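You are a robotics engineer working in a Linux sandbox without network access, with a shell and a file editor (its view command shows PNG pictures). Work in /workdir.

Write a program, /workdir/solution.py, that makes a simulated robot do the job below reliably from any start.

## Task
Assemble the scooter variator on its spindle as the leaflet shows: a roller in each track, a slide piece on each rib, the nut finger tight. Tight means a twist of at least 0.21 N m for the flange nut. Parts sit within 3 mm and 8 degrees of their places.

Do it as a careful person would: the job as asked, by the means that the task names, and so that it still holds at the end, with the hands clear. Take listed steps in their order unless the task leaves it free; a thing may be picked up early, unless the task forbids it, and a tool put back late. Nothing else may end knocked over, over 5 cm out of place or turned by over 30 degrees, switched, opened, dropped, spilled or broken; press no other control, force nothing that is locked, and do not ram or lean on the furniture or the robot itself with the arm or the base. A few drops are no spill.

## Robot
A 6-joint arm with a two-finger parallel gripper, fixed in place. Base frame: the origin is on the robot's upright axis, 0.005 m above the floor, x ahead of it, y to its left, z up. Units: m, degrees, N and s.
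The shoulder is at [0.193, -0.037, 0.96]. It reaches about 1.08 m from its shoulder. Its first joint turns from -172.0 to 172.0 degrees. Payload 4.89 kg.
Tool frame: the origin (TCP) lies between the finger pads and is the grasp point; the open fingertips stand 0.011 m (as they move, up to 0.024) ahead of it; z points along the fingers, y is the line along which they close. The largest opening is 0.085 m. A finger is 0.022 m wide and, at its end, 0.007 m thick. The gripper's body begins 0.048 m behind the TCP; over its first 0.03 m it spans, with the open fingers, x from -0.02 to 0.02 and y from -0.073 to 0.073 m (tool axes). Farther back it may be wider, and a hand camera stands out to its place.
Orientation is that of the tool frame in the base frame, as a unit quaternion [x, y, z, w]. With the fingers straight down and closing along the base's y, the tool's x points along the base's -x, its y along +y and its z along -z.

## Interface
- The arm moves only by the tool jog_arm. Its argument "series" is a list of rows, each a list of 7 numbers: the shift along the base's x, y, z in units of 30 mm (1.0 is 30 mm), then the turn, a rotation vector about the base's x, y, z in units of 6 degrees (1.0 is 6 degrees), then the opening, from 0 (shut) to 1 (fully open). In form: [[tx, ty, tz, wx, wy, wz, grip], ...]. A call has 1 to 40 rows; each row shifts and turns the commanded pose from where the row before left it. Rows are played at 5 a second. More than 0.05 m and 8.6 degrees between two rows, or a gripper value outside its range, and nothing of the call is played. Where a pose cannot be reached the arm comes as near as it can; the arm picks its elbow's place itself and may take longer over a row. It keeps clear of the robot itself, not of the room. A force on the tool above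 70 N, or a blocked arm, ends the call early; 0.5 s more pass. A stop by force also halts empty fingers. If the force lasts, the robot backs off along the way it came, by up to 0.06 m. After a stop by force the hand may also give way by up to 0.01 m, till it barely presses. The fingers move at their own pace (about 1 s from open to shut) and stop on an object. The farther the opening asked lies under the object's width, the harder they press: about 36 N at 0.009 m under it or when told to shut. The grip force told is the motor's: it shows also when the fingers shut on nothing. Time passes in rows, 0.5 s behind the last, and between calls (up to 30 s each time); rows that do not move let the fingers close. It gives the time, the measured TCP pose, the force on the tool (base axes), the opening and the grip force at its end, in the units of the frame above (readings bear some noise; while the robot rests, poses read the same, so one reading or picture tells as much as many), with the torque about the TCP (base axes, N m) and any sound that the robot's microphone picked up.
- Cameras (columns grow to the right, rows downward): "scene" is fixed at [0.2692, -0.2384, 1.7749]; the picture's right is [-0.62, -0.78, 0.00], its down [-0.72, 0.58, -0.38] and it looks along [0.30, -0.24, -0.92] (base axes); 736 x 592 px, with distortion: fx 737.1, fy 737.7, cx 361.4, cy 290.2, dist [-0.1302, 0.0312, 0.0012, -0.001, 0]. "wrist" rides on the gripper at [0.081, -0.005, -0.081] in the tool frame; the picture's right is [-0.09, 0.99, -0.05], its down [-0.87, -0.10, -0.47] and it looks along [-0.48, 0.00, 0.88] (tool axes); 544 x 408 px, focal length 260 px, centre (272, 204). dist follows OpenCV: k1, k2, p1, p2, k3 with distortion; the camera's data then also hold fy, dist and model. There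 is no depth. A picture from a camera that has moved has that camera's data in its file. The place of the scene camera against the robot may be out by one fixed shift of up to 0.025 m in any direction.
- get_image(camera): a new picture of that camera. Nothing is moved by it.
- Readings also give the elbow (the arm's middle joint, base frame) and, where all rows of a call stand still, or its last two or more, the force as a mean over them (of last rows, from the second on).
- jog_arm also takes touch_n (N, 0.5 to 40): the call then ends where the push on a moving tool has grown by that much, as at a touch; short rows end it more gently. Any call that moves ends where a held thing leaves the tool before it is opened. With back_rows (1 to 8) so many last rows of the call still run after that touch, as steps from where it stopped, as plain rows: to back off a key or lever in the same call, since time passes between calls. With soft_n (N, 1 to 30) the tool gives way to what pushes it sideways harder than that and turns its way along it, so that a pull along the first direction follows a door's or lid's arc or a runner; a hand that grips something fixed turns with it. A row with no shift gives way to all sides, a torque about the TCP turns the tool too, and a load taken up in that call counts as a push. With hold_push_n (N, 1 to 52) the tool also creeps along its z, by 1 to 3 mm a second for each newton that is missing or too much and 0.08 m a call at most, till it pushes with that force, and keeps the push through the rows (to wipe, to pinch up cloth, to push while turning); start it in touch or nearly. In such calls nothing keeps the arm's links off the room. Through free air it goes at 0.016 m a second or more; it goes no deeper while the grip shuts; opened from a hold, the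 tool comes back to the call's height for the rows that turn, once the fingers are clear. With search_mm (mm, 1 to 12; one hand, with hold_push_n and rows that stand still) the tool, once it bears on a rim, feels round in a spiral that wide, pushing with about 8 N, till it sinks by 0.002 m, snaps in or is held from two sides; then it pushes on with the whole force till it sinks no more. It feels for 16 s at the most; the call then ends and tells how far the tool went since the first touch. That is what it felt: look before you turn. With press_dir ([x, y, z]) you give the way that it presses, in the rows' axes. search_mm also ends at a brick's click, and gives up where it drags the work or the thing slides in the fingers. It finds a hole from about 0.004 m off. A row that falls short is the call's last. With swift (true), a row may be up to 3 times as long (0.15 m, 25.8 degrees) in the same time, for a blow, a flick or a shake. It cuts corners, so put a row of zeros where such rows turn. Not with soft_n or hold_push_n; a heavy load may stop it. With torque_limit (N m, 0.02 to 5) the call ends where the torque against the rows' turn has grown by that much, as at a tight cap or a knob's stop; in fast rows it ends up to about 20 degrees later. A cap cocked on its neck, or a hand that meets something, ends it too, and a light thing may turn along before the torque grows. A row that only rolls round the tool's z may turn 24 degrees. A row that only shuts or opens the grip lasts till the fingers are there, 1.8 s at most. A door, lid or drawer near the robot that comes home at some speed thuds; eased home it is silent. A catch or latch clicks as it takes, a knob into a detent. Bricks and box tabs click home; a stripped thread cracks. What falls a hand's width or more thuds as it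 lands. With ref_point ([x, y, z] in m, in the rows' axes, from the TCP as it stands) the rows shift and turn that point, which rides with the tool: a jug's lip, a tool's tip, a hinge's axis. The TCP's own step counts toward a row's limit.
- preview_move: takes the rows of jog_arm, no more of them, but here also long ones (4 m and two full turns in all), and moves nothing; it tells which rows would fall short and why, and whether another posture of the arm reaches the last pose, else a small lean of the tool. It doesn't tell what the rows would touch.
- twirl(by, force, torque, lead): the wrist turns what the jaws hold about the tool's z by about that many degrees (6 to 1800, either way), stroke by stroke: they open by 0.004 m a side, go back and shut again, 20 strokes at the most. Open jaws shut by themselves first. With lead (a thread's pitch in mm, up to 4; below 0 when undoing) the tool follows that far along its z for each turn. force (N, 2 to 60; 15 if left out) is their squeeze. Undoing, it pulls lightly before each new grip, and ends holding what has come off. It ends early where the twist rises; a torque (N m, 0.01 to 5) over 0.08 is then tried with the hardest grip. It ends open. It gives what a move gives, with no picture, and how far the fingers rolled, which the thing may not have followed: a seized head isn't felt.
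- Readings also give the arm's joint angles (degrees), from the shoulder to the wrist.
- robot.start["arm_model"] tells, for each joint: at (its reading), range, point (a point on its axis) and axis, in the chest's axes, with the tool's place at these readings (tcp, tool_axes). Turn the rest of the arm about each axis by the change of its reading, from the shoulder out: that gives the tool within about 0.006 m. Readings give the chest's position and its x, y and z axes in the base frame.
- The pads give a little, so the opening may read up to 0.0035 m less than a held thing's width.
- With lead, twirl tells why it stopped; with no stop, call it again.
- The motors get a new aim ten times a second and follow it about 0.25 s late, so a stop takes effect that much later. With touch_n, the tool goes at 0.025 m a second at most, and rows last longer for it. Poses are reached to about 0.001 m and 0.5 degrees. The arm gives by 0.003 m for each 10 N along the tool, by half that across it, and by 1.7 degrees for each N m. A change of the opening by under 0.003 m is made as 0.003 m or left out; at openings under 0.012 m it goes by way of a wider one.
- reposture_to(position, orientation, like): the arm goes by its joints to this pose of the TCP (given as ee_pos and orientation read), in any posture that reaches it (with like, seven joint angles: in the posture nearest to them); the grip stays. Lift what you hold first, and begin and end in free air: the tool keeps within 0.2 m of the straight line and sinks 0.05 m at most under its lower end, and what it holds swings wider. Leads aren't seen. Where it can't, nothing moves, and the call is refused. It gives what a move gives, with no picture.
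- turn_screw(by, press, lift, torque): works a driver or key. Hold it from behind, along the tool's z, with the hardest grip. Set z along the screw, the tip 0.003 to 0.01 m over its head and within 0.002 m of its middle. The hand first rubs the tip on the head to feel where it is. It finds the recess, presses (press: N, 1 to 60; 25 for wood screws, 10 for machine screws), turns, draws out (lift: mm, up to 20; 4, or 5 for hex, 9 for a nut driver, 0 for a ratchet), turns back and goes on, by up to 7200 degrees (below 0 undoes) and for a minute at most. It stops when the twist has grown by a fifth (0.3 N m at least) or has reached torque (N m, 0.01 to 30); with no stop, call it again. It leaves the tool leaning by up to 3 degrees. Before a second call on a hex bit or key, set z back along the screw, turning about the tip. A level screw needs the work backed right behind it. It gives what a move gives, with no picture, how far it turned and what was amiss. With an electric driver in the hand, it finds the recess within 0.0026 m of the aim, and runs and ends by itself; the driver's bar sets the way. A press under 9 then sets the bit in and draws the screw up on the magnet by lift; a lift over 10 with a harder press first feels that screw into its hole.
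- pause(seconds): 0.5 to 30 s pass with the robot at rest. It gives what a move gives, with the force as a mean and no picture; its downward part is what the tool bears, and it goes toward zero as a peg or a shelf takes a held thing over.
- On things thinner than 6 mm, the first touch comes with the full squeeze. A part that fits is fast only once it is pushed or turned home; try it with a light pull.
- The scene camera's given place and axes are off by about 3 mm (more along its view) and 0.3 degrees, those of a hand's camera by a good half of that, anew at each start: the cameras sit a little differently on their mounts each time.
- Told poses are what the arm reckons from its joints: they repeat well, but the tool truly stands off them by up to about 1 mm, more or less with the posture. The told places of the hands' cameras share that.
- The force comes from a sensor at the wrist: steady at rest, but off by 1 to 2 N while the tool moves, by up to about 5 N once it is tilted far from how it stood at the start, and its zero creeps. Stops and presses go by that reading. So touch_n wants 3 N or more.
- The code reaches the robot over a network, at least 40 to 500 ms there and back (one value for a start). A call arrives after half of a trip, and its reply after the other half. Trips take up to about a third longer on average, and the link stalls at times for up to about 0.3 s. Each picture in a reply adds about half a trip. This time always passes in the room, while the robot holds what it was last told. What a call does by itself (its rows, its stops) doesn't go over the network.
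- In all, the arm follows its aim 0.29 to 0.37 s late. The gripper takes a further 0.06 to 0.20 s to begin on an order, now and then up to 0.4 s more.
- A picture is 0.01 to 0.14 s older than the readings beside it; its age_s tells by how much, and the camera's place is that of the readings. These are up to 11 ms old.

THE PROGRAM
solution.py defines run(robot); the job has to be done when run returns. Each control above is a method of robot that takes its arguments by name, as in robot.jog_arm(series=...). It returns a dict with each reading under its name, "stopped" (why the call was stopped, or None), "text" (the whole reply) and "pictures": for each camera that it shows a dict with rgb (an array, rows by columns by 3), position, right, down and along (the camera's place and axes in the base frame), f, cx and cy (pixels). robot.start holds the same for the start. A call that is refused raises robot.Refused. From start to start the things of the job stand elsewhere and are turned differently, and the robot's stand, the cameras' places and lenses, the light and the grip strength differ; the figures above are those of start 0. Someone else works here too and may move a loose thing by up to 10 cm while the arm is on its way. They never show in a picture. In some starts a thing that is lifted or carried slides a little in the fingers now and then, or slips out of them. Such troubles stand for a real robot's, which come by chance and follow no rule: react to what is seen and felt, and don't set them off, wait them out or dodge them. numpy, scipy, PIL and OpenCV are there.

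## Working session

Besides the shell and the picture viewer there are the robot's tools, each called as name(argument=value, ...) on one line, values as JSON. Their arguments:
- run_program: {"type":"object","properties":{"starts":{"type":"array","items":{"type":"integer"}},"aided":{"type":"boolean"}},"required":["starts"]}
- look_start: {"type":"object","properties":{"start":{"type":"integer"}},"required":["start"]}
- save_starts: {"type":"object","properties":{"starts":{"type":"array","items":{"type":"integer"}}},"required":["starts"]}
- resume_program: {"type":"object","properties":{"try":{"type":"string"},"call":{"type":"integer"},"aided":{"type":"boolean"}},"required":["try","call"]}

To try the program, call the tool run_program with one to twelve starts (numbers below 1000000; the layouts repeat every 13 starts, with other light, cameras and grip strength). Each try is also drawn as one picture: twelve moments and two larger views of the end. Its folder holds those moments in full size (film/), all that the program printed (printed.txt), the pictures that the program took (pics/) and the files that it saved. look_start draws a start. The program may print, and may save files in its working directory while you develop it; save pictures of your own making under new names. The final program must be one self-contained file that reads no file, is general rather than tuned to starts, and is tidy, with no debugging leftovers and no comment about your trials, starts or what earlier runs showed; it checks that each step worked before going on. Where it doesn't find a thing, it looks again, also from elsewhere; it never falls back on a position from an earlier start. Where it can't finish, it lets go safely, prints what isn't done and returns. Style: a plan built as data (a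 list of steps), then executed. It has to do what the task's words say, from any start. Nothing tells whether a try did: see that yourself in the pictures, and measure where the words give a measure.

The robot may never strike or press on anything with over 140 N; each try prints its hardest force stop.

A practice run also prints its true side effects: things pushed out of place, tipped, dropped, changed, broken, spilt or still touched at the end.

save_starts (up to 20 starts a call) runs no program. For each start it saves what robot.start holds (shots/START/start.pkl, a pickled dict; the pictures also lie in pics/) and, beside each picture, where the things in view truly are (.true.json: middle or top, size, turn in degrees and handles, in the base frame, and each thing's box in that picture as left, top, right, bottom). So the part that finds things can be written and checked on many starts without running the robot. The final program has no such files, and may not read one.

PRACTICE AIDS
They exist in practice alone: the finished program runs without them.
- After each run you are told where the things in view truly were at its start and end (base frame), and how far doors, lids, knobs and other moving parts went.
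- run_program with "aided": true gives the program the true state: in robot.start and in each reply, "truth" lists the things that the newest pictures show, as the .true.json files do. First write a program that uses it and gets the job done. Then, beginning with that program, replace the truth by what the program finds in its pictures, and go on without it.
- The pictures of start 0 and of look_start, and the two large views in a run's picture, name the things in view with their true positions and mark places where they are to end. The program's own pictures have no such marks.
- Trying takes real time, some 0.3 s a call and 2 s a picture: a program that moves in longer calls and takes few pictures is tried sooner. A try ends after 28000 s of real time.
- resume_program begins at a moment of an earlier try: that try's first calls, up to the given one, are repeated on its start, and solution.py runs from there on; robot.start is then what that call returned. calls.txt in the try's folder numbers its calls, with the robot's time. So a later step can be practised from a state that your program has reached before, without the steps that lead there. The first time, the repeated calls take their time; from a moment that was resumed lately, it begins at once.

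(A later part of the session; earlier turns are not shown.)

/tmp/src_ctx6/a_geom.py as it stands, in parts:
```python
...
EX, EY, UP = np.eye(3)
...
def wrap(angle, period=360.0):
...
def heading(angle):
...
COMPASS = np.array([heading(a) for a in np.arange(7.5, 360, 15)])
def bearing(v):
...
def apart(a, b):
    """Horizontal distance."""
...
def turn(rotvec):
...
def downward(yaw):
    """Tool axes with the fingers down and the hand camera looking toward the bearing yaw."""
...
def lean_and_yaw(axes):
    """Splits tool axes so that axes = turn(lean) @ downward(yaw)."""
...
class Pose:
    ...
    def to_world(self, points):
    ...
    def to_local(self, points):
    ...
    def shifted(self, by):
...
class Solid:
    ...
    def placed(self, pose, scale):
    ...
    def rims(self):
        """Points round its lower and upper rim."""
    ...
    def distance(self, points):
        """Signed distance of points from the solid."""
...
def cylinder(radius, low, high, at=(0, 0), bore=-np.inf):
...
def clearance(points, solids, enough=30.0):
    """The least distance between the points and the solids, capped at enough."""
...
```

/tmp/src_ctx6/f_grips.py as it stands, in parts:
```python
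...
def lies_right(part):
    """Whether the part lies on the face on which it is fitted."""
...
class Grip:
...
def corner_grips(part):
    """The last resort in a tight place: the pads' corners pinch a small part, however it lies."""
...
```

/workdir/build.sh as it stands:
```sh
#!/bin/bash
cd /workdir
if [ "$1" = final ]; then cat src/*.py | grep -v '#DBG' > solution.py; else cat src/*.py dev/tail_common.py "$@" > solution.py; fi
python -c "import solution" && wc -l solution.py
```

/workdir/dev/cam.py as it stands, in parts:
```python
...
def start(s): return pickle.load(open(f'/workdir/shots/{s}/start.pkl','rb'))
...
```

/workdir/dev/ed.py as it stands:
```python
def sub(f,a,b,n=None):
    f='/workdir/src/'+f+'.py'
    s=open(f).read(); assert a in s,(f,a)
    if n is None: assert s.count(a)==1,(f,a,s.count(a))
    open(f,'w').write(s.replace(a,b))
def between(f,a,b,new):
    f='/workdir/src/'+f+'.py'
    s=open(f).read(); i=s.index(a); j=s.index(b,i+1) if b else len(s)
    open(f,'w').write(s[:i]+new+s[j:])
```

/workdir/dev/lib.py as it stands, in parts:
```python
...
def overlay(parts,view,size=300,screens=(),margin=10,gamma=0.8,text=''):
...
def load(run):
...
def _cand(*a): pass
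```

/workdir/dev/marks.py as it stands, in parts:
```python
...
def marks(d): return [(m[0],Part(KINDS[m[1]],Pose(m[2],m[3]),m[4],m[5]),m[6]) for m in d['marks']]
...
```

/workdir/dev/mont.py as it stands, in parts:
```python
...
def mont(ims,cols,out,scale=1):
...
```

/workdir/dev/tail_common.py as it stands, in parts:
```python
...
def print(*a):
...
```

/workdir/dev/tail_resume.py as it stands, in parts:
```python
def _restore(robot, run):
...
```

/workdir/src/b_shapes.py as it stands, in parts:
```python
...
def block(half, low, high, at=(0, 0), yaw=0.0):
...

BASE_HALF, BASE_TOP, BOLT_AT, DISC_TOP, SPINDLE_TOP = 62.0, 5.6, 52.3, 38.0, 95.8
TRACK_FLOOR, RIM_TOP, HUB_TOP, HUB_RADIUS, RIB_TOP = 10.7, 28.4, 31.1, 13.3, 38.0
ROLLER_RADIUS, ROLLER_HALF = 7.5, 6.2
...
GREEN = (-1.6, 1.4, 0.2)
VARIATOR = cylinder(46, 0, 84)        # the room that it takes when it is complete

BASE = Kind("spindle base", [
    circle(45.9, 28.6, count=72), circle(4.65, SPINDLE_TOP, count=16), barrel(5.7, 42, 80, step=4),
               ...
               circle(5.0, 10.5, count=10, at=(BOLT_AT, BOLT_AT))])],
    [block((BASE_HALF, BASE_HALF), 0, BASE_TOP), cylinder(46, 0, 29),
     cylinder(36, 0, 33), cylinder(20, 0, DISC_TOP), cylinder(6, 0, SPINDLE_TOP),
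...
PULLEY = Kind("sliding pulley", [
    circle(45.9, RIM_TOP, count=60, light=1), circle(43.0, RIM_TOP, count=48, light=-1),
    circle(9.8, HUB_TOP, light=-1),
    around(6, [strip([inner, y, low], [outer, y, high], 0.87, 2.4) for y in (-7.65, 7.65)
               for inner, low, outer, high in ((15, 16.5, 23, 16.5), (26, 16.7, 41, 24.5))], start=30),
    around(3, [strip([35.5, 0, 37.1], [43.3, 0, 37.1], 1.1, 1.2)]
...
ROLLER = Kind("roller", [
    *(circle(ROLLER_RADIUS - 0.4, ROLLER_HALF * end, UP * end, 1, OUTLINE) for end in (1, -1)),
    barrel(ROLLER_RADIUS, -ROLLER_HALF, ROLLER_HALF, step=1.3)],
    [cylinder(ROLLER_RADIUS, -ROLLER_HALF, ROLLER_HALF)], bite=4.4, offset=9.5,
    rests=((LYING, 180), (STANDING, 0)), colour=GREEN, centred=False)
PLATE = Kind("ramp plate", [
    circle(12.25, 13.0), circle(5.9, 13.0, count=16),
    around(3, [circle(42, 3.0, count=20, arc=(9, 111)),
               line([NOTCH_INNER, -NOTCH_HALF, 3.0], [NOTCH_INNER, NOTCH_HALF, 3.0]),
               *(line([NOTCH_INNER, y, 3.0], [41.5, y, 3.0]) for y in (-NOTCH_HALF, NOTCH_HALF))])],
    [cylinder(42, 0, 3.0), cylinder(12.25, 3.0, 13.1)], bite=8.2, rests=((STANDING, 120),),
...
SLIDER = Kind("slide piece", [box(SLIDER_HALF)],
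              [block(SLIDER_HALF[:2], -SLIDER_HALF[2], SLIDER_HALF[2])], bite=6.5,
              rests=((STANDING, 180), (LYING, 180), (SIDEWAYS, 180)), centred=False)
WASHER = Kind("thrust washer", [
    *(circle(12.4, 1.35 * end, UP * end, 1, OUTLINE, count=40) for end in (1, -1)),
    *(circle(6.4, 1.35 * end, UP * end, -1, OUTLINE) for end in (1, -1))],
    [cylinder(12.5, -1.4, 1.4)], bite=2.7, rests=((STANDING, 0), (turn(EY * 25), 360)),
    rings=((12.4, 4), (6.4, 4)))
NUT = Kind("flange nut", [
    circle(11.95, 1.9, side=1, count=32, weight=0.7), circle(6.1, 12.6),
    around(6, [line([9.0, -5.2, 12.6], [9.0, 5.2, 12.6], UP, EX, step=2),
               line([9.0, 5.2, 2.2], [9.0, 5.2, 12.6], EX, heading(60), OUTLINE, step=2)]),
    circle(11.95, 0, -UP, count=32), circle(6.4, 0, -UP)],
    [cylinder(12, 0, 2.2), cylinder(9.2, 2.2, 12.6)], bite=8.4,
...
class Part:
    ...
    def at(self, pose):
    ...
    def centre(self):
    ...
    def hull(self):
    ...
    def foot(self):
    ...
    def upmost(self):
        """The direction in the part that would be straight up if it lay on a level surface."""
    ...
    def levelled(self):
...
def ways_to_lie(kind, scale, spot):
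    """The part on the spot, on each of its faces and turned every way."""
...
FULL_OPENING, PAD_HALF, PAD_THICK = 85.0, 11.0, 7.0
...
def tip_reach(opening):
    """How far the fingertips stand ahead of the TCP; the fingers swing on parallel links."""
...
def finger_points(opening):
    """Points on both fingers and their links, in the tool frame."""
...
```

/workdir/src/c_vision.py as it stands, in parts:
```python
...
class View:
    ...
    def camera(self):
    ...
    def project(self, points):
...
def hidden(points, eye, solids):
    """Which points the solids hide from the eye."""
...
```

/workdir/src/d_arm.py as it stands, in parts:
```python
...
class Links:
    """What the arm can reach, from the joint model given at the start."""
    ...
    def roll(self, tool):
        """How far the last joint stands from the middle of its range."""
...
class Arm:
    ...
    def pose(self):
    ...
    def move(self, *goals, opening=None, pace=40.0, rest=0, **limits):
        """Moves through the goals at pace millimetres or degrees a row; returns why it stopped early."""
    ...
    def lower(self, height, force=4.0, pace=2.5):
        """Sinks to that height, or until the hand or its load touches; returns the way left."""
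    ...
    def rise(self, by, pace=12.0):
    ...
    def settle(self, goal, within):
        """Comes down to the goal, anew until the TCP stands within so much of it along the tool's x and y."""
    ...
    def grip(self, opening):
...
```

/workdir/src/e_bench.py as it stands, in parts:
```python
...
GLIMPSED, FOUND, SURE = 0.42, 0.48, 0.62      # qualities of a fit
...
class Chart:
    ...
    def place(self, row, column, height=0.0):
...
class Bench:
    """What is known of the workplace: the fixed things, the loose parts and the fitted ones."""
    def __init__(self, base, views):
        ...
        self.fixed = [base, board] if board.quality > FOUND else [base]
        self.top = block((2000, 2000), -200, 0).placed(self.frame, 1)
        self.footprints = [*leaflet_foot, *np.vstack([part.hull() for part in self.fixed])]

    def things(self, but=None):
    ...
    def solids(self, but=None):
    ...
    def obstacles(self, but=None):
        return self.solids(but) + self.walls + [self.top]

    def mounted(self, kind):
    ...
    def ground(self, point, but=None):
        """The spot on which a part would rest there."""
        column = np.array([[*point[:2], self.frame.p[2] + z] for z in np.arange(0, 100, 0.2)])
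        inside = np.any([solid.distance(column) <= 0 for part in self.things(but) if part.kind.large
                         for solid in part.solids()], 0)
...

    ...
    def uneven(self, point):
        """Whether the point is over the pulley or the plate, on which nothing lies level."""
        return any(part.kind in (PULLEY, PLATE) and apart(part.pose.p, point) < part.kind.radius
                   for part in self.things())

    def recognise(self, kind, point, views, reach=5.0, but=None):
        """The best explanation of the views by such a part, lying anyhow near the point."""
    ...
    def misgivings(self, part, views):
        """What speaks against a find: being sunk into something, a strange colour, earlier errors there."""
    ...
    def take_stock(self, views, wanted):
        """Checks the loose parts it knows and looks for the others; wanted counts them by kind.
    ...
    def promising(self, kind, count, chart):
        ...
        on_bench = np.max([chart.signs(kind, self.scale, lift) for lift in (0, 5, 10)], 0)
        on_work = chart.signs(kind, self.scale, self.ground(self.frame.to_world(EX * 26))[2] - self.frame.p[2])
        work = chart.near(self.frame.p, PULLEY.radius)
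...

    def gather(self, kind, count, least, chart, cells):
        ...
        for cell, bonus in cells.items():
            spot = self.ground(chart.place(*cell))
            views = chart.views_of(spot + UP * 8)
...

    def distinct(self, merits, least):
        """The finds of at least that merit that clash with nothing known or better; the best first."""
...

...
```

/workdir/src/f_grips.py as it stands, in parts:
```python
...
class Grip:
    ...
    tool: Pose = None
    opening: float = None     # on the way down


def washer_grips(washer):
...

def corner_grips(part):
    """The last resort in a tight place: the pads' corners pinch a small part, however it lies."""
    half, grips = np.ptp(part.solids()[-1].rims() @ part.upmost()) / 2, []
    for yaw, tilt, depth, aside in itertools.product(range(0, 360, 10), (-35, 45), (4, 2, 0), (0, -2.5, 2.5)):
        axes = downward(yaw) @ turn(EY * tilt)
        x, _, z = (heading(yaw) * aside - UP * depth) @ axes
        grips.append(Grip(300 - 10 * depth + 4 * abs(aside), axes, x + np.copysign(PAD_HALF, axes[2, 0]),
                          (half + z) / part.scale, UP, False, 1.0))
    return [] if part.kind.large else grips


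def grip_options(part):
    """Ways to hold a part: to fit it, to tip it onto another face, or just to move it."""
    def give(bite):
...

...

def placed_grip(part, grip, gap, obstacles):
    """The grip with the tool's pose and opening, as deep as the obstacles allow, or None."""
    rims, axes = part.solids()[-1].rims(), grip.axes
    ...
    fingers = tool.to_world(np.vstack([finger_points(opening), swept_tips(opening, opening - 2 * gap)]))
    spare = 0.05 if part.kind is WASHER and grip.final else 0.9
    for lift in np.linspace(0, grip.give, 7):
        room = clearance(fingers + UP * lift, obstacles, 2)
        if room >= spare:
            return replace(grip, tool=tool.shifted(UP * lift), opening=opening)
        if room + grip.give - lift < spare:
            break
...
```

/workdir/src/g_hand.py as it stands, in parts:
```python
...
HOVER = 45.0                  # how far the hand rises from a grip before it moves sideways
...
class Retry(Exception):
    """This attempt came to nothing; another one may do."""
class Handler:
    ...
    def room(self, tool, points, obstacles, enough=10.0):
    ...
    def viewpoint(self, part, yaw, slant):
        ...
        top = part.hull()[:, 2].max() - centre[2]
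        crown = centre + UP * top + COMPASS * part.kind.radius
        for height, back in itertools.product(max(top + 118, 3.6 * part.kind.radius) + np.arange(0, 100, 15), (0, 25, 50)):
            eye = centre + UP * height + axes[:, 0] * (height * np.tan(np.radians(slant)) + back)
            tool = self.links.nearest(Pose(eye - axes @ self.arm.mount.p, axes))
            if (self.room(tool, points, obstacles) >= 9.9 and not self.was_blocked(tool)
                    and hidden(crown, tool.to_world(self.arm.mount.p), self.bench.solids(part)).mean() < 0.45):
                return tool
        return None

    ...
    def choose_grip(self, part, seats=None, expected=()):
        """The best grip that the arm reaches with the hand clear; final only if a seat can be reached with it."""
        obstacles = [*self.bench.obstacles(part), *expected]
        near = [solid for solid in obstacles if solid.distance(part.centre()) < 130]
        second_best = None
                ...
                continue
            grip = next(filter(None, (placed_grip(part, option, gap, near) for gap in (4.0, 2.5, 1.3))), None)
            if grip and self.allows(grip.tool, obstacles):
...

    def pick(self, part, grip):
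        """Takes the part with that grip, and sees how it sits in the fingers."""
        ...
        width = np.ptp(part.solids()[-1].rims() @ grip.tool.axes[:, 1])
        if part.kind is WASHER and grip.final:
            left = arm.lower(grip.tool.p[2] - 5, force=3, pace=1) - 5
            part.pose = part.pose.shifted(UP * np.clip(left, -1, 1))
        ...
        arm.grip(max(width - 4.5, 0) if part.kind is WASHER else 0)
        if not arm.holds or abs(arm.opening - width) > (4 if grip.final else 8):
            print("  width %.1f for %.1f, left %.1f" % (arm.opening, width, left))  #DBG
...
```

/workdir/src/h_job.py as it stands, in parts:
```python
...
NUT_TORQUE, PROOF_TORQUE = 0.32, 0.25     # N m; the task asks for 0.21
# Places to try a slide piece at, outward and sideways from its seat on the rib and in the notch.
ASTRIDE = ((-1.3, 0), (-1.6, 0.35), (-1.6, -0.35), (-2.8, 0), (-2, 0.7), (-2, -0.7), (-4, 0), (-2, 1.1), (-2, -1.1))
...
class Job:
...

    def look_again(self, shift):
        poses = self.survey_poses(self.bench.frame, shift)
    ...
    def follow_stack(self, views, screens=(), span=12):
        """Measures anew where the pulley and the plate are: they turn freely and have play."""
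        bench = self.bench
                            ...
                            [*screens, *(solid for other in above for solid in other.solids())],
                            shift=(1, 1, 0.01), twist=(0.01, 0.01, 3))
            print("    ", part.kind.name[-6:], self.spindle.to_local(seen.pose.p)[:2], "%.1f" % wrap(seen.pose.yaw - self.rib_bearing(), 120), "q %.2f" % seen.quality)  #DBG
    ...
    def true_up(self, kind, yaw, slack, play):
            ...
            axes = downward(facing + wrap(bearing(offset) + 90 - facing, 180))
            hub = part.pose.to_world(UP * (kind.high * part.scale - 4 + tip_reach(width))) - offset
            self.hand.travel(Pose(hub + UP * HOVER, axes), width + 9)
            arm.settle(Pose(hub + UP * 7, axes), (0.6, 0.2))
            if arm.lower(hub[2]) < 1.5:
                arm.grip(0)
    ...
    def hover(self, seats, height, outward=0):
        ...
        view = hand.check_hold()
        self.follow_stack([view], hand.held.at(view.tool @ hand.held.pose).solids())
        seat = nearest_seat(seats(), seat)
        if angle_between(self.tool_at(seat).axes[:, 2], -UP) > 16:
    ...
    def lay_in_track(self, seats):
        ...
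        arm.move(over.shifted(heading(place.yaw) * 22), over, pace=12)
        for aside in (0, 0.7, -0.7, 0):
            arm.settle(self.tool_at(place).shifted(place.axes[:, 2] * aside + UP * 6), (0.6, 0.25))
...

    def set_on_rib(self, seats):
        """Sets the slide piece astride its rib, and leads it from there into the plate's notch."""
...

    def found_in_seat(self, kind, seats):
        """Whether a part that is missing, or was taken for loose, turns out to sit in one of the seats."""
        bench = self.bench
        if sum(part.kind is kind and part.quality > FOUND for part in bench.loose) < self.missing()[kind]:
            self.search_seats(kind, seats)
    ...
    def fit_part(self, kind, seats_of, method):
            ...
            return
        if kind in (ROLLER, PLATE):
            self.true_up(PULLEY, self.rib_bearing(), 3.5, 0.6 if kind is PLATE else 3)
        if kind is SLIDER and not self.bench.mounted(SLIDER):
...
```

```bash
cd /workdir/dev; rm -rf /tmp/src_ctx7; cp -r ../src /tmp/src_ctx7; cat > /tmp/e.py <<'E'
from ed import *
sub('h_job','''            hub = part.pose.to_world(UP * (kind.high * part.scale - 4 + tip_reach(width))) - offset
''','''            hub = part.solids()[-1]
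            hold = hub.pose.to_world(UP * (hub.height - 4 + tip_reach(width))) - offset
''')
sub('h_job','''            self.hand.travel(Pose(hub + UP * HOVER, axes), width + 9)
            arm.settle(Pose(hub + UP * 7, axes), (0.6, 0.2))
            if arm.lower(hub[2]) < 1.5:''','''            self.hand.travel(Pose(hold + UP * HOVER, axes), width + 9)
            arm.settle(Pose(hold + UP * 7, axes), (0.6, 0.2))
            if arm.lower(hold[2]) < 1.5:''')
sub('h_job','''        """Measures anew where the pulley and the plate are: they turn freely and have play."""''',
 '''        """Measures anew where the pulley and the plate are: they have play, and may have turned by span."""''')
sub('h_job','shift=(1, 1, 0.01), twist=(0.01, 0.01, 3))','shift=(1, 1, 0.01), twist=(0.01, 0.01, 3 if span else 0.01))')
sub('h_job','''        self.follow_stack([view], hand.held.at(view.tool @ hand.held.pose).solids())
''','''        self.follow_stack([view], hand.held.at(view.tool @ hand.held.pose).solids(),
                          span=12 if hand.held.kind is SLIDER else 0)
''')
between('h_job','        for aside in (0, 0.7, -0.7, 0):','    def set_on_rib','''        enough = 1.7
        for aside in ACROSS_TRACK:
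            arm.settle(self.tool_at(place).shifted(place.axes[:, 2] * aside + UP * 7), (0.6, 0.25))
            left = self.bear_down(place, 3)
            arm.rise(0.7)
            if left < enough:
                self.let_go(place, 3.4)
                return nearest_seat(seats(), place)
            enough = np.clip(left - 1.6, enough, 3.5)       # well under the top of a wall
        arm.rise(self.way_clear())
        raise Retry("the roller did not go into its track")

''')
sub('h_job','''# Places to try a slide piece at''','''ACROSS_TRACK = (0, 1.2, -1.2, 0, 2.4, -2.4, 0.6, -0.6, 1.8, -1.8)       # places to try a roller at
# Places to try a slide piece at''')
# the room under the disc
sub('b_shapes','BASE_HALF, BASE_TOP, BOLT_AT, DISC_TOP, SPINDLE_TOP = 62.0, 5.6, 52.3, 38.0, 95.8','BASE_HALF, BASE_TOP, BOLT_AT, DISC_LOW, DISC_TOP, SPINDLE_TOP = 62.0, 5.6, 52.3, 23.0, 38.0, 95.8')
sub('b_shapes','cylinder(46, 0, 29),','cylinder(46, DISC_LOW, 29),')
sub('b_shapes','''VARIATOR = cylinder(46, 0, 84)        # the room that it takes when it is complete
''','''VARIATOR = cylinder(46, 0, 84)        # the room that it takes when it is complete
RECESS = cylinder(46, 0, DISC_LOW)    # under the base's disc
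''')
sub('e_bench','''        self.top = block((2000, 2000), -200, 0).placed(self.frame, 1)
''','''        self.top = block((2000, 2000), -200, 0).placed(self.frame, 1)
        self.recess = RECESS.placed(self.frame, self.scale)
''')
sub('e_bench','''        return self.solids(but) + self.walls + [self.top]
''','''        """What the hand has to avoid; it goes under the disc only for a part that lies there."""
        return self.solids(but) + self.walls + [self.top] + ([] if but and self.way_out(but).any() else [self.recess])

    def way_out(self, part):
        """The shift that a part needs to come out from under the disc."""
        return heading(bearing(part.centre() - self.frame.p)) * 11 * (clearance(part.hull(), [self.recess]) < 0.5)
''')
sub('e_bench','''        column = np.array([[*point[:2], self.frame.p[2] + z] for z in np.arange(0, 100, 0.2)])
''','''        ceiling = self.recess.height - 1 if self.recess.distance(point) < 1 else 100
        column = np.array([[*point[:2], self.frame.p[2] + z] for z in np.arange(0, ceiling, 0.2)])
''')
sub('e_bench','''        return any(part.kind in (PULLEY, PLATE) and apart(part.pose.p, point) < part.kind.radius
                   for part in self.things())''','''        return any(part.kind in (PULLEY, PLATE) and apart(part.pose.p, point) < part.kind.radius
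                   and point[2] > part.foot() - 5 for part in self.things())''')
sub('e_bench','self.ground(self.frame.to_world(EX * 26))','self.ground(self.frame.to_world([26, 0, 100]))')
sub('e_bench','spot = self.ground(chart.place(*cell))','spot = self.ground(chart.place(*cell, 100))')
sub('e_bench','''    def distinct(self, merits, least):''','''    def round_disc(self, step):
        """Spots under the disc's rim, so many degrees apart."""
        return [self.frame.to_world((heading(a) * RECESS.radius + UP * BASE_TOP) * self.scale)
                for a in range(0, 360, step)]

    def gather_under_disc(self, kind, views):
        """Adds the best find of that kind, if there is one, from views all round the disc."""
        merits = {}
        for spot in self.round_disc(10):
            near = sorted(views, key=lambda view: abs(wrap(bearing(view.camera.p - spot) - bearing(spot - self.frame.p))))
            part = self.recognise(kind, spot, near[:2], 7)
            part.quality = merits[part] = part.quality - self.misgivings(part, near[:2])
            _cand(self, part, 0, self.misgivings(part, near[:2]), FOUND)  #DBG
        print("  under disc", sorted(np.round(list(merits.values()), 2))[-4:])  #DBG
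        self.loose += self.distinct(merits, FOUND)[:1]

    def distinct(self, merits, least):''')
sub('h_job','''    def found_in_seat(self, kind, seats):''','''    def search_under_disc(self, kind):
        """Looks for a missing part from all round the base, where it cannot be seen from above."""
        bench = self.bench
        views = [view for spot in bench.round_disc(40) for view in self.hand.look_at(
            Part(ROLLER, Pose(spot + UP * ROLLER_HALF), bench.scale), bearing(bench.frame.p - spot), (42,))]
        if views:
            bench.gather_under_disc(kind, views)

    def found_in_seat(self, kind, seats):''')
between('h_job','        if sum(part.kind is kind and part.quality > FOUND for part in bench.loose) <','        pairs =','''        if self.lacks(kind):
            self.search_seats(kind, seats)
''')
sub('h_job','''    def look_again(self, shift):''','''    def lacks(self, kind):
        """Whether a part of this kind is neither fitted nor surely seen."""
        return sum(part.kind is kind and part.quality > FOUND for part in self.bench.loose) < self.missing()[kind]

    def look_again(self, shift):''')
sub('h_job','''            return
        if kind in (ROLLER, PLATE):''','''            return
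        if self.lacks(kind) and not kind.large:
            self.search_under_disc(kind)
        if kind in (ROLLER, PLATE):''')
# hand
sub('g_hand','''        crown = centre + UP * top + COMPASS * part.kind.radius
''','''        rings = [centre + UP * z + COMPASS * part.kind.radius for z in (top, 0)]
''')
sub('g_hand','''            if (self.room(tool, points, obstacles) >= 9.9 and not self.was_blocked(tool)
                    and hidden(crown, tool.to_world(self.arm.mount.p), self.bench.solids(part)).mean() < 0.45):
''','''            eye = tool.to_world(self.arm.mount.p)
            if (self.room(tool, points, obstacles) >= 9.9 and not self.was_blocked(tool)
                    and any(hidden(ring, eye, self.bench.solids(part)).mean() < 0.45 for ring in rings)):
''')
sub('g_hand','''        obstacles = [*self.bench.obstacles(part), *expected]
''','''        obstacles, out = [*self.bench.obstacles(part), *expected], self.bench.way_out(part)
''')
sub('g_hand','placed_grip(part, option, gap, near)','placed_grip(part, option, gap, near, out)')
sub('f_grips','def placed_grip(part, grip, gap, obstacles):\n    """The grip with the tool\'s pose and opening, as deep as the obstacles allow, or None."""',
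 'def placed_grip(part, grip, gap, obstacles, out):\n    """The grip with the tool\'s pose and opening, as deep as the obstacles allow there and on the way out."""')
sub('f_grips','''    spare = 0.05 if''','''    fingers = np.vstack([fingers, fingers + out]) if out.any() else fingers
    spare = 0.05 if''')
between('g_hand','    def pick(self, part, grip):','        if not arm.holds or abs(arm.opening - width)','''    def reach_for(self, part, tool, opening):
        """Lowers the open fingers to that pose beside the part."""
        arm = self.arm
        lowest = tool.to_world(finger_points(opening))[:, 2].min()
        self.travel(tool.shifted(UP * HOVER), opening)
        arm.grip(opening)
        arm.settle(tool.shifted(UP * (part.solids()[-1].rims()[:, 2].max() - lowest + 4)), 0.5)
        if part.kind is WASHER and lies_right(part):
            left = arm.lower(tool.p[2] - 5, force=3, pace=1) - 5
            part.pose = part.pose.shifted(UP * np.clip(left, -1, 1))
        else:
            left = arm.lower(tool.p[2])
            if arm.reading["stopped"]:
                arm.rise(0.3)
        return left

    def pick(self, part, grip):
        """Takes the part with that grip, and sees how it sits in the fingers."""
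        arm, out = self.arm, self.bench.way_out(part)
        print("pick", part.kind.name, "final", grip.final, "lean", lean_and_yaw(grip.tool.axes)[0].round(), "roll %.0f" % self.links.roll(grip.tool), "open %.1f" % grip.opening, "tips %.1f" % (grip.tool.to_world(finger_points(grip.opening))[:, 2].min() - self.bench.frame.p[2]), "OUT" * int(out.any()))  #DBG
        width = np.ptp(part.solids()[-1].rims() @ grip.tool.axes[:, 1])
        left = self.reach_for(part, grip.tool.shifted(out), grip.opening)
        if left > 2.2:
            self.blocked.append(grip.tool.shifted(UP * HOVER))
            arm.rise(HOVER)
            raise Retry("the fingers met something on the way down")
        if out.any():
            arm.move(arm.aim.shifted(-out), pace=2, touch_n=4)
        # A hard squeeze would flip the thin washer out from under the pads.
        arm.grip(max(width - 4.5, 0) if part.kind is WASHER else 0)
        if out.any():
            arm.move(arm.aim.shifted(out + UP * 0.5), pace=2)
            part.pose = part.pose.shifted(out)
''')
E
python - < /tmp/e.py; cat t_grips.py; cat t_rain.py | head -40
```

```text
from lib import *
W=Counter(s.arguments[0] for s in PLAN if s.action is Job.fit_part)
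class R: pass
for s in map(int,sys.argv[1:]):
    d=load(SURVEYS[s]); t=time.time()
    b=Bench(d['base'],d['views']); b.take_stock(d['views'],W); t1=time.time()
    r=R(); r.start=start(s); job=Job(r,W); job.bench=b; job.spindle=b.frame; h=job.hand=Handler(job.arm,b)
    out=[]
    for step in PLAN[2:-1]:
        step.kind,step.seats=step.arguments[:2]
        seats=step.seats(job); p=job.choose(step.kind,seats)
        if p is None: out.append(('missing',step.kind.name)); b.fitted.append(Part(step.kind,seats[0],b.scale)); continue
        p.pose=(b.bedded(p) if p.kind is WASHER else p.levelled()).pose
        g=h.choose_grip(p,seats)
        lean=g and round(np.linalg.norm(lean_and_yaw(g.tool.axes)[0]))
        if not g or not g.final or lean>5 or p.kind is WASHER: out.append((p.kind.name[-6:],b.frame.to_local(p.centre()).round().astype(int).tolist(),'tilt',round(p.pose.tilt),'F' if g and g.final else '-',lean,g and g.tool.to_local(p.centre()).round().astype(int).tolist()))
        seat=h.aims(p.at(g.tool.inverse()@p.pose),seats)[0] if g and g.final else seats[0]
        b.loose.remove(p); b.fitted.append(p.at(seat))
    print(s,round(t1-t,1),round(time.time()-t1,1),str(out).replace("'",''))
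from marks import *
class A: pass
ims=[]
for s in map(int,sys.argv[1:]):
    d=load(f'020_start{s}'); M=marks(d); V=d['views'][-2:]
    be=Bench(d['base'],d['views'][:10]); be.fitted=[m[1] for m in M if m[0]=='confirm'][-2:]
    job=Job.__new__(Job); job.bench=be; job.spindle=be.frame; job.follow_stack(V,span=20)
    arm=A(); arm.links=Links(start(s)); arm.mount=d['mount']; arm.aim=V[-1].tool; h=Handler(arm,be)
    be.footprints+=[m[1].centre() for m in M]
    t=time.time(); be.take_stock(V,Counter({ROLLER:6})); pu=be.fitted[-1]; print('start',s,'%.0fs'%(time.time()-t))
    e=PULLEY.edges; PULLEY.edges=e[:1]; ims.append(overlay([pu]+be.loose,V[-1],420,margin=2,text=str(s))); PULLEY.edges=e
    seats=job.roller_seats(); L=be.loose; F=list(be.fitted)
    for p in L:
        out=''
        for full in (0,1):
            be.loose=[p]; be.fitted=F+[Part(ROLLER,x,be.scale) for x in seats if full and apart(x.p,p.pose.p)>16]
            t=time.time(); g=h.choose_grip(p)
            if g:
                f=g.tool.to_world(finger_points(g.opening)); lo=f[:,2].min()
                out+=' | cost %3.0f depth %4.1f open %.0f lean %.0f to %4.0f %.0fs'%(g.cost,p.centre()[2]-lo,g.opening,180-g.tool.tilt,wrap(bearing(-g.tool.axes[:,2])-bearing(p.pose.p-pu.pose.p)),time.time()-t)
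            else: out+=' | none %.0fs'%(time.time()-t)
        c=pu.pose.to_local(p.centre())/be.scale
        print('  r %.1f a %4.0f z %.1f slant %2.0f q %.2f'%(np.hypot(*c[:2]),bearing(c),c[2],abs(90-p.pose.tilt),p.quality),out)
mont(ims,3,'/workdir/v/a.png')
```

```bash
cd /workdir/dev; grep -c "reach_for" ../src/g_hand.py; cat > /tmp/e.py <<'E'
from ed import *
sub('g_hand','''    def reach_for(self, part, tool, opening):
        """Lowers the open fingers to that pose beside the part."""
        arm = self.arm
''','''    def reach_for(self, part, grip, aside):
        """Lowers the open fingers to the grip's pose, shifted aside; returns the way left."""
        arm, tool, opening = self.arm, grip.tool.shifted(aside), grip.opening
''')
sub('g_hand','''        if part.kind is WASHER and lies_right(part):
            left =''','''        if part.kind is WASHER and grip.final:
            left =''')
sub('g_hand','self.reach_for(part, grip.tool.shifted(out), grip.opening)','self.reach_for(part, grip, out)')
between('f_grips','def corner_grips(part):','def grip_options','''def corner_grips(part):
    """The last resort in a tight place: the pads' lower or upper corners pinch a small part, however it lies."""
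    half, grips = np.ptp(part.solids()[-1].rims() @ part.upmost()) / 2, []
    for yaw, (tilt, corner), depth, aside in itertools.product(
            range(0, 360, 10), ((-35, 1), (45, 1), (-17, -1), (20, -1)), (4, 2, 0), (0, -2.5, 2.5)):
        axes = downward(yaw) @ turn(EY * tilt)
        x, _, z = (heading(yaw) * aside - UP * depth) @ axes
        grips.append(Grip(330 - 30 * corner - 10 * depth + 4 * abs(aside), axes,
                          x + corner * np.copysign(PAD_HALF, axes[2, 0]), (half + z) / part.scale, UP, False, 1.0))
    return [] if part.kind.large else grips


''')
E
python - < /tmp/e.py; cat > t_under.py <<'E'
from marks import *
import lib
class A: pass
d=load('028_start43'); M=marks(d); V=d['views']
be=Bench(d['base'],V[:10]); be.take_stock(V[:10],Counter(s.arguments[0] for s in PLAN if s.action is Job.fit_part)); be.loose=[]
be.fitted=[m[1] for m in M if m[0]=='confirm'][:9]
arm=A(); arm.links=Links(start(4)); arm.mount=d['mount']; arm.aim=V[-1].tool; h=Handler(arm,be)
if 'see' in sys.argv:
    ims=[]
    for idx in ([60,61],[120,121],[52,54],[50,53],[73,61,121]):
        out=[]; lib._cand=lambda s,p,b,doubt,l: out.append((p.quality,doubt,p))
        vs=[V[i] for i in idx]; t=time.time(); be.loose=[]; be.gather_under_disc(SLIDER,vs)
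        for q,m,p in sorted(out,key=lambda o:-o[0])[:4]: print(idx,'%.2f mis %.2f'%(q,m),be.frame.to_local(p.centre()),'tilt %.0f'%p.pose.tilt,'%.0fs'%(time.time()-t))
        ims+=[overlay(max(out,key=lambda o:o[0])[2],v,240,be.solids(),margin=20) for v in vs[:2]]
    mont(ims,5,'/workdir/v/a.png')
else:
  rng=np.random.default_rng(0)
  for kind in (SLIDER,ROLLER,NUT):
    res=[]
    for n in range(int(sys.argv[1])):
        a=rng.uniform(0,360); ws=ways_to_lie(kind,be.scale,be.frame.to_world((heading(a)*50+UP*BASE_TOP)*be.scale)); p=ws[rng.integers(len(ws))]
        gap=rng.choice([0,0,4,8,12]); inner=min(apart(x,be.frame.p) for x in p.hull())
        p=p.at(p.pose.shifted(be.frame.axes@heading(a)*(37.3*be.scale+gap-inner))); be.loose=[p]
        t=time.time(); g=h.choose_grip(p)
        res.append('a%.0f r%.0f t%.0f:%s'%(a,apart(p.centre(),be.frame.p)/be.scale,p.pose.tilt,'%.0f/%.0f'%(g.cost,180-g.tool.tilt) if g else 'NONE'))
    print(kind.name,'%.0fs'%(time.time()-t),res,flush=True)
E
(python t_under.py see > /tmp/see.txt 2>&1 &) ; timeout 550 python t_under.py 14; cat /tmp/see.txt
```

```text
2
stock [('slidin', np.float64(0.54)), ('roller', np.float64(0.56))] 14 of 14
slide piece 1s ['a229 r47 t90:NONE', 'a15 r43 t0:340/17', 'a293 r58 t90:66/10', 'a218 r54 t90:NONE', 'a196 r56 t90:62/10', 'a294 r46 t90:370/17', 'a309 r47 t90:NONE', 'a263 r43 t90:370/17', 'a311 r49 t0:NONE', 'a108 r51 t90:NONE', 'a10 r43 t0:340/17', 'a241 r55 t90:360/17', 'a222 r42 t90:NONE', 'a359 r58 t90:52/10']
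roller 11s ['a247 r52 t0:53/20', 'a248 r46 t90:350/17', 'a49 r54 t90:50/10', 'a189 r47 t90:61/20', 'a175 r58 t90:50/10', 'a336 r47 t90:61/20', 'a206 r46 t90:360/20', 'a214 r47 t90:370/20', 'a141 r57 t90:4/10', 'a82 r55 t90:8/20', 'a30 r58 t90:46/10', 'a283 r47 t90:69/20', 'a316 r47 t90:61/20', 'a121 r45 t90:NONE']
flange nut 2s ['a162 r56 t105:80/21', 'a83 r48 t105:320/17', 'a146 r51 t105:360/17', 'a33 r52 t105:85/25', 'a108 r58 t105:67/20', 'a72 r60 t105:64/25', 'a131 r48 t105:320/17', 'a226 r59 t105:65/18', 'a159 r61 t105:48/15', 'a180 r53 t0:43/20', 'a223 r61 t105:60/18', 'a342 r53 t0:46/20', 'a273 r51 t105:72/25', 'a191 r57 t180:52/10']
stock [('slidin', np.float64(0.54)), ('roller', np.float64(0.56))] 14 of 14
  under disc [np.float64(0.62), np.float64(0.63), np.float64(0.71), np.float64(0.71)]
[60, 61] 0.71 mis 0.04 [ 26.72 -35.45  11.63] tilt 86 5s
[60, 61] 0.71 mis 0.04 [ 26.72 -35.45  11.63] tilt 86 5s
[60, 61] 0.63 mis 0.06 [35.86 29.77 10.84] tilt 92 5s
[60, 61] 0.62 mis 0.04 [40.02 21.   11.79] tilt 90 5s
  under disc [np.float64(0.38), np.float64(0.41), np.float64(0.7), np.float64(0.7)]
[120, 121] 0.70 mis 0.01 [ 26.68 -36.15  12.33] tilt 86 5s
[120, 121] 0.70 mis 0.01 [ 26.68 -36.15  12.34] tilt 86 5s
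[120, 121] 0.41 mis 0.03 [ 35.47 -25.15  15.48] tilt 7 5s
[120, 121] 0.38 mis 0.01 [-35.66  26.19  14.59] tilt 1 5s
  under disc [np.float64(0.5), np.float64(0.59), np.float64(0.6), np.float64(0.6)]
[52, 54] 0.60 mis 0.07 [ 26.27 -35.31  11.55] tilt 82 5s
[52, 54] 0.60 mis 0.07 [ 26.27 -35.31  11.56] tilt 82 5s
[52, 54] 0.59 mis 0.00 [-18.17 -39.34  15.14] tilt 3 5s
[52, 54] 0.50 mis 0.00 [ 28.77 -35.33  10.72] tilt 96 5s
  under disc [np.float64(0.52), np.float64(0.54), np.float64(0.61), np.float64(0.61)]
[50, 53] 0.61 mis 0.00 [ 27.52 -36.19  11.97] tilt 88 6s
[50, 53] 0.61 mis 0.00 [ 27.52 -36.18  11.99] tilt 87 6s
[50, 53] 0.54 mis 0.12 [-43.01  -4.47  10.83] tilt 90 6s
[50, 53] 0.52 mis 0.01 [20.29 38.14 14.39] tilt 1 6s
  under disc [np.float64(0.36), np.float64(0.43), np.float64(0.56), np.float64(0.56)]
[73, 61, 121] 0.56 mis 0.06 [ 27.88 -34.75  11.22] tilt 84 4s
[73, 61, 121] 0.56 mis 0.06 [ 27.   -38.86  14.85] tilt 4 4s
[73, 61, 121] 0.43 mis 0.08 [ 32.2  -27.04  15.55] tilt 5 4s
[73, 61, 121] 0.36 mis 0.08 [41.77  8.06 15.45] tilt 4 4s
```

View /workdir/v/a.png

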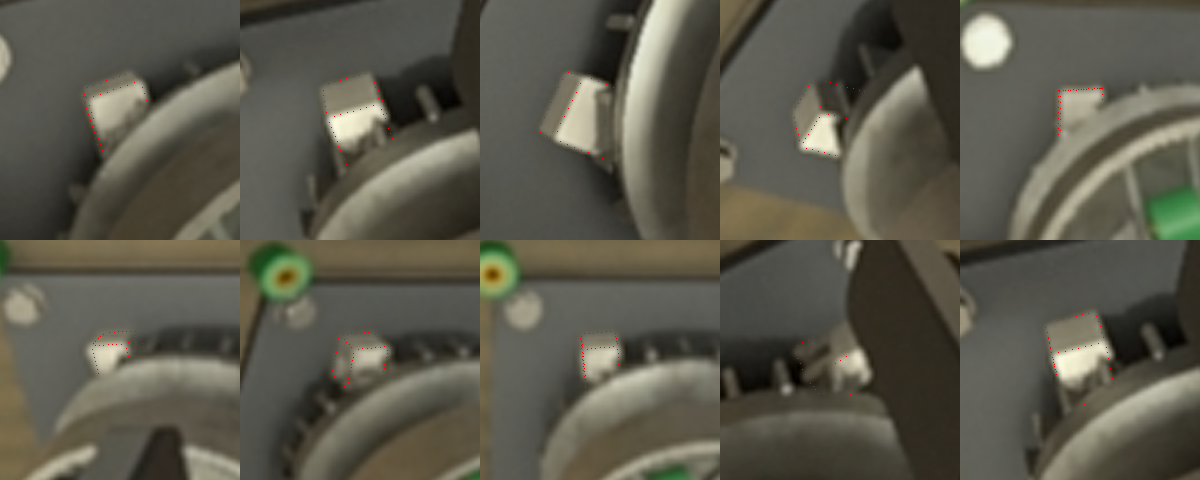

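```bash
cd /workdir/dev; cat > /tmp/e.py <<'E'
from ed import *
between('f_grips','def corner_grips(part):','def grip_options','''def corner_grips(part):
    """The last resort in a tight place: the pads' corners pinch a small part, however it lies.

    The lower corners reach into a hollow, the upper ones under the disc.
    """
    lower = itertools.product([1], (-35, 45), (4, 2, 0), (0, -2.5, 2.5))
    upper = itertools.product([-1], (-17, -12, 20), (2, 0, -1.5), (0, -2.5, 2.5, -4.5, 4.5))
    half, grips = np.ptp(part.solids()[-1].rims() @ part.upmost()) / 2, []
    for yaw, (corner, tilt, depth, aside) in itertools.product(range(0, 360, 10), [*lower, *upper]):
        axes = downward(yaw) @ turn(EY * tilt)
        x, _, z = (heading(yaw) * aside - UP * depth) @ axes
        grips.append(Grip(330 - 30 * corner - 10 * depth + 4 * abs(aside), axes,
                          x + corner * np.copysign(PAD_HALF, axes[2, 0]), (half + z) / part.scale, UP, False, 1.0))
    return [] if part.kind.large else grips


''')
E
python - < /tmp/e.py; python - <<'E'
s=open('t_under.py').read()
s=s.replace("        ims+=[","        p=max(out,key=lambda o:o[0])[2]; be.loose=[p]; p.pose=p.levelled().pose; t=time.time(); g=h.choose_grip(p); print('   grip',g and (g.cost,180-g.tool.tilt,g.opening,g.tool.to_local(p.centre()),wrap(bearing(g.tool.axes[:,1])-bearing(p.pose.axes[:,2]),180)),time.time()-t)\n        ims+=[").replace(",[52,54],[50,53],[73,61,121]","").replace("[:4]: print","[:1]: print")
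open('t_under.py','w').write(s)
E
(python t_under.py see > /tmp/see.txt 2>&1 &) ; timeout 550 python t_under.py 14 | cut -c1-420; cat /tmp/see.txt
```

```text
stock [('slidin', np.float64(0.54)), ('roller', np.float64(0.56))] 14 of 14
slide piece 1s ['a229 r47 t90:370/12', 'a15 r43 t0:340/17', 'a293 r58 t90:66/10', 'a218 r54 t90:NONE', 'a196 r56 t90:62/10', 'a294 r46 t90:350/12', 'a309 r47 t90:385/17', 'a263 r43 t90:358/12', 'a311 r49 t0:375/12', 'a108 r51 t90:350/12', 'a10 r43 t0:340/17', 'a241 r55 t90:350/12', 'a222 r42 t90:385/17', 'a359 r58 t90:52/10']
roller 20s ['a247 r52 t0:53/20', 'a248 r46 t90:340/12', 'a49 r54 t90:50/10', 'a189 r47 t90:61/20', 'a175 r58 t90:50/10', 'a336 r47 t90:61/20', 'a206 r46 t90:350/12', 'a214 r47 t90:370/20', 'a141 r57 t90:4/10', 'a82 r55 t90:8/20', 'a30 r58 t90:46/10', 'a283 r47 t90:69/20', 'a316 r47 t90:61/20', 'a121 r45 t90:NONE']
flange nut 3s ['a162 r56 t105:80/21', 'a83 r48 t105:340/20', 'a146 r51 t105:350/12', 'a33 r52 t105:85/25', 'a108 r58 t105:67/20', 'a72 r60 t105:64/25', 'a131 r48 t105:340/17', 'a226 r59 t105:65/18', 'a159 r61 t105:48/15', 'a180 r53 t0:43/20', 'a223 r61 t105:60/18', 'a342 r53 t0:46/20', 'a273 r51 t105:72/25', 'a191 r57 t180:52/10']
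stock [('slidin', np.float64(0.54)), ('roller', np.float64(0.56))] 14 of 14
  under disc [np.float64(0.62), np.float64(0.63), np.float64(0.71), np.float64(0.71)]
[60, 61] 0.71 mis 0.04 [ 26.72 -35.45  11.63] tilt 86 5s
   grip None 18.64079451560974
  under disc [np.float64(0.38), np.float64(0.41), np.float64(0.7), np.float64(0.7)]
[120, 121] 0.70 mis 0.01 [ 26.68 -36.15  12.33] tilt 86 5s
   grip (393.0, 20.0, np.float64(28.601693876389618), array([14.54, -0.  , 27.42]), -32.97577811142158) 17.68074345588684
```

```bash
cd /workdir/dev; cat > /tmp/e.py <<'E'
from ed import *
sub('f_grips','''    fingers = np.vstack([fingers, fingers + out]) if out.any() else fingers
''','')
sub('f_grips','''        if room >= spare:
            return replace(grip, tool=tool.shifted(UP * lift), opening=opening)
''','''        for by in (0, 25, -25, 45, -45) if room >= spare else ():
            way = turn(UP * by) @ out / np.cos(np.radians(by))
            if all(clearance(fingers + UP * lift + way * t, obstacles, 2) >= spare for t in (0.5, 1)):
                return replace(grip, tool=tool.shifted(UP * lift), opening=opening, out=way)
''')
sub('f_grips','''as deep as the obstacles allow there and on the way out."""''','''as deep as the obstacles allow, or None.

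    The fingers have to be free to draw the part out by that shift, or past it to one side.
    """''')
sub('f_grips','''    opening: float = None     # on the way down
''','''    opening: float = None     # on the way down
    out: np.ndarray = None    # the sideways shift before the part can be lifted
''')
sub('g_hand','''    def reach_for(self, part, grip, aside):
        """Lowers the open fingers to the grip's pose, shifted aside; returns the way left."""
        arm, tool, opening = self.arm, grip.tool.shifted(aside), grip.opening''','''    def reach_for(self, part, grip):
        """Lowers the open fingers to the grip's height; returns the way left."""
        arm, tool, opening = self.arm, grip.tool.shifted(grip.out), grip.opening''')
sub('g_hand','self.reach_for(part, grip, out)','self.reach_for(part, grip)')
sub('g_hand','arm, out = self.arm, self.bench.way_out(part)','arm, out = self.arm, grip.out')
E
python - < /tmp/e.py; (python t_under.py see > /tmp/see.txt 2>&1 &) ; timeout 550 python t_under.py 14 | cut -c1-420 | head -3; cat /tmp/see.txt
cat > /tmp/t.py <<'E'
def _run(robot):
    job = _restore(robot, '028_start43'); job.bench.tints = {}
    job.look_again((0, 0))
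    for step in PLAN[-5:]: job.do(step)
    print('all done')
E
cd ..; ./build.sh dev/tail_resume.py /tmp/t.py; grep "confirm OK  piece" runs/028_start43/log.txt | cut -c1-150; awk '$2>895 && $2<905' runs/028_start43/calls.txt | tr '\n' ';'; ls shots | tr '\n' ' '
```

```text
stock [('slidin', np.float64(0.54)), ('roller', np.float64(0.56))] 14 of 14
slide piece 1s ['a229 r47 t90:360/12', 'a15 r43 t0:340/17', 'a293 r58 t90:66/10', 'a218 r54 t90:68/33', 'a196 r56 t90:62/10', 'a294 r46 t90:350/12', 'a309 r47 t90:370/12', 'a263 r43 t90:358/12', 'a311 r49 t0:375/12', 'a108 r51 t90:350/12', 'a10 r43 t0:340/17', 'a241 r55 t90:60/10', 'a222 r42 t90:375/17', 'a359 r58 t90:52/10']
roller 16s ['a247 r52 t0:53/20', 'a248 r46 t90:340/12', 'a49 r54 t90:50/10', 'a189 r47 t90:61/20', 'a175 r58 t90:50/10', 'a336 r47 t90:61/20', 'a206 r46 t90:350/12', 'a214 r47 t90:350/12', 'a141 r57 t90:4/10', 'a82 r55 t90:8/20', 'a30 r58 t90:46/10', 'a283 r47 t90:69/20', 'a316 r47 t90:61/20', 'a121 r45 t90:NONE']
stock [('slidin', np.float64(0.54)), ('roller', np.float64(0.56))] 14 of 14
  under disc [np.float64(0.62), np.float64(0.63), np.float64(0.71), np.float64(0.71)]
[60, 61] 0.71 mis 0.04 [ 26.72 -35.45  11.63] tilt 86 6s
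   grip (385.0, 17.0, np.float64(28.373547376240083), array([-12.9 ,   0.  ,  26.33]), -44.480845470677394) 16.98584246635437
  under disc [np.float64(0.38), np.float64(0.41), np.float64(0.7), np.float64(0.7)]
[120, 121] 0.70 mis 0.01 [ 26.68 -36.15  12.33] tilt 86 6s
   grip (360, 17.0, np.float64(27.677868725083044), array([-10.71,   0.  ,  24.99]), -52.97577811142156) 11.609218120574951
2222 solution.py
  confirm OK  piece [114, 115] q 0.76 [-0.85 -0.    0.73] lean 2.8 r 36.1 z 75.2 t 849.9
  confirm OK  piece [124, 125] q 0.79 [-1.48 -0.19  0.66] lean 3.4 r 36.6 z 75.4 t 897.4
550 895.8 s jog_arm;551 895.9 s get_image;552 897.4 s jog_arm;553 897.4 s get_image;554 899.1 s jog_arm;555 899.1 s get_image;556 900.7 s jog_arm;557 900.7 s get_image;558 904.5 s jog_arm;559 904.5 s get_image;0 1 10 1001 1002 1003 1004 1005 1007 1008 1009 1010 1011 1012 1013 1014 1015 1016 1017 1018 1020 1021 1022 1023 1024 1025 1026 1027 1028 1029 1030 1031 1032 1033 1034 1035 1036 1037 1038 1039 11 12 13 1300 130009 1301 1302 1303 1304 1305 1306 1307 1308 1309 1310 1311 1312 14 15 16 17 18 19 2 20 21 22 23 24 25 3 4 43 5 6 7 8 9 
```

save_starts(starts=[43])

```text
shots/43: start.pkl, pics/000_scene.true.json, pics/000_wrist.true.json
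```

resume_program(try="028_start43", call=552, aided=true)

```text
start 43: the program ran to its end; ended at 1891 s after 449 calls; force stops 0; side effects: none; picture: runs/031_start43/film.png
truly, at the start (base frame, m): steel drive bush middle [0.62, 0.098, 0.758], turned 99.0 degrees; sliding pulley middle [0.633, 0.399, 0.761], turned -140.0 degrees; green roller middle [0.725, 0.079, 0.759], turned 56.0 degrees; green roller middle [0.77, 0.165, 0.759], turned 6.0 degrees; green roller middle [0.925, 0.156, 0.749], turned -106.0 degrees; green roller middle [0.855, -0.004, 0.747], turned 150.0 degrees; green roller middle [0.619, 0.181, 0.749], turned -61.0 degrees; green roller middle [0.833, 0.33, 0.755], turned -138.0 degrees; gold ramp plate middle [0.88, 0.399, 0.748], turned -92.0 degrees; white slide piece middle [0.685, 0.208, 0.749], turned -70.0 degrees; white slide piece middle [0.853, 0.27, 0.755], turned -30.0 degrees; white slide piece middle [0.696, 0.244, 0.749], turned 109.0 degrees; black thrust washer middle [0.751, 0.038, 0.754], turned -99.0 degrees; flange nut middle [0.686, 0.305, 0.747], turned -3.0 degrees
truly, at the end (base frame, m): sliding pulley middle [0.796, 0.269, 0.801], turned 145.0 degrees; green roller middle [0.778, 0.282, 0.801], turned 149.0 degrees; green roller middle [0.817, 0.279, 0.801], turned 26.0 degrees; green roller middle [0.799, 0.291, 0.8], turned 85.0 degrees; gold ramp plate middle [0.796, 0.27, 0.822], turned -95.0 degrees; white slide piece middle [0.812, 0.235, 0.82], turned -65.0 degrees; white slide piece middle [0.758, 0.272, 0.82], turned 176.0 degrees; black thrust washer middle [0.751, 0.038, 0.754], turned -99.0 degrees; flange nut middle [0.686, 0.305, 0.747], turned -3.0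 degrees; scooter variator leaflet middle [1.064, 0.206, 0.864], turned -94.0 degrees
slide piece 3 onto a rib: the fingers did not close on the part as planned; trying again
slide piece 3 onto a rib: the slide piece is not where it was seen; trying again
slide piece 3 onto a rib: the slide piece is not where it was seen; trying again
slide piece 3 onto a rib: the slide piece is not where it was seen; trying again
slide piece 3 onto a rib: the slide piece is not where it was seen; trying again
slide piece 3 onto a rib: the slide piece is not where it was seen; trying again
slide piece 3 onto a rib: the slide piece is not where it was seen; trying again
slide piece 3 onto a rib: the slide piece is not where it was seen; trying again
slide piece 3 onto a rib: the slide piece is not where it was seen; trying again
slide piece 3 onto a rib: the slide piece is not where it was seen; trying again
slide piece 3 onto a rib: the slide piece is not where it was seen; trying again
slide piece 3 onto a rib: the slide piece is not where it was seen; trying again
run
    _run(robot)
    ~~~~^^^^^^^
  File "solution.py", line 2221, in _run
    for step in PLAN[-5:]: job.do(step)
                           ~~~~~~^^^^^^
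  File "solution.py", line 2095, in do
    raise Failed(f"{ATTEMPTS} attempts came to nothing")
<run_path>.Failed: 12 attempts came to nothing
```

```bash
cd /workdir; ./build.sh; grep -v -E "^ +(pulley|plate)" runs/031_start43/log.txt | sed 's/np.float64//g' | head -32 | cut -c1-170
```

```text
2201 solution.py
stock [('slide ', (0.43))] 3 of 3
  search seat again  piece [6, 7] q 0.40 [-32.81  19.71  78.79] tilt 3
  under disc [(0.3), (0.32), (0.64), (0.64)]
inspect slide piece [17, 18] q 0.64 moved [-0.25  0.08  0.23] foot 5.8 lean 5.9 tilt 84
  slot [ 0.01 -0.   -0.   -0.  ] [17, 18]
pick slide piece final False lean [ 13. -11.   0.] roll 46 open 28.4 tips 7.4 OUT
  width 0.0 for 20.4, left -0.4
slide piece 3 onto a rib: the fingers did not close on the part as planned; trying again
stock [('slide ', (0.47))] 3 of 3
  search seat again  piece [25, 26] q 0.40 [-33.01  19.83  78.54] tilt 3
  under disc [(0.18), (0.22), (0.28), (0.32)]
inspect slide piece [36, 37] q 0.42 moved [ 5.05 -2.83  3.36] foot 4.8 lean 2.5 tilt 3
  slot [-0.08 -0.2  -0.11 -0.  ] [36, 37]
  slot [-0.08 -0.2  -0.2  -0.1 ] [36, 37, 38]
  slot [-0.1  -0.22 -0.21 -0.1 ] [36, 37, 38, 39]
slide piece 3 onto a rib: the slide piece is not where it was seen; trying again
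stock [('slide ', (0.5))] 3 of 3
inspect slide piece [46, 47, 48, 49] q 0.33 moved [-0.01 -3.77 -0.84] foot -5.3 lean 42.1 tilt 107
slide piece 3 onto a rib: the slide piece is not where it was seen; trying again
stock [('slide ', (0.48))] 3 of 3
inspect slide piece [56, 57] q 0.47 moved [-4.24  3.36 -0.21] foot -0.6 lean 0.7 tilt 90
  slot [-0.07 -0.   -0.11 -0.2 ] [56, 57]
  slot [-0.07 -0.09 -0.2  -0.2 ] [56, 57, 58]
  slot [-0.08 -0.09 -0.21 -0.22] [56, 57, 58, 59]
slide piece 3 onto a rib: the slide piece is not where it was seen; trying again
stock [('slide ', (0.39))] 3 of 3
  search seat again  piece [66, 67] q 0.38 [-33.06  19.81  78.  ] tilt 2
  under disc [(0.21), (0.24), (0.25), (0.27)]
inspect slide piece [77, 78] q 0.42 moved [ 3.43  2.38 -0.83] foot -0.4 lean 1.0 tilt 90
slide piece 3 onto a rib: the slide piece is not where it was seen; trying again
stock [('slide ', (0.49))] 3 of 3
inspect slide piece [85, 86, 87, 88] q 0.30 moved [ 6.45  4.9  -0.92] foot -1.9 lean 5.1 tilt 89
```

```bash
cd /workdir/dev; cat > look_at.py <<'E'
# look_at.py RUN u v z half idx... : crops round a bench point
from marks import *
d=load(sys.argv[1]); V=d['views']; c=d['base'].pose.to_world([float(x) for x in sys.argv[2:5]]); ims=[]
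for a in sys.argv[6:]:
  a=a.split('-')
  for v in V[int(a[0]):int(a[-1])+1]:
    u=v.project(c); h=260*float(sys.argv[5])/np.linalg.norm(v.camera.p-c); z=240/2/h
    im=cv2.warpAffine(np.ascontiguousarray(v.rgb[...,::-1]),np.array([[z,0,(h-u[0])*z],[0,z,(h-u[1])*z]]),(240,240),flags=cv2.INTER_CUBIC)
    ims.append(cv2.putText((255*(im/255)**0.65).astype(np.uint8),'%d'%v.index,(3,14),0,0.45,(0,255,255),1))
mont(ims,5,'../v/a.png')
E
python look_at.py 031_start43 27 -35 11 35 15-18 27 33-35 21 22
```

```text
(no output)
```

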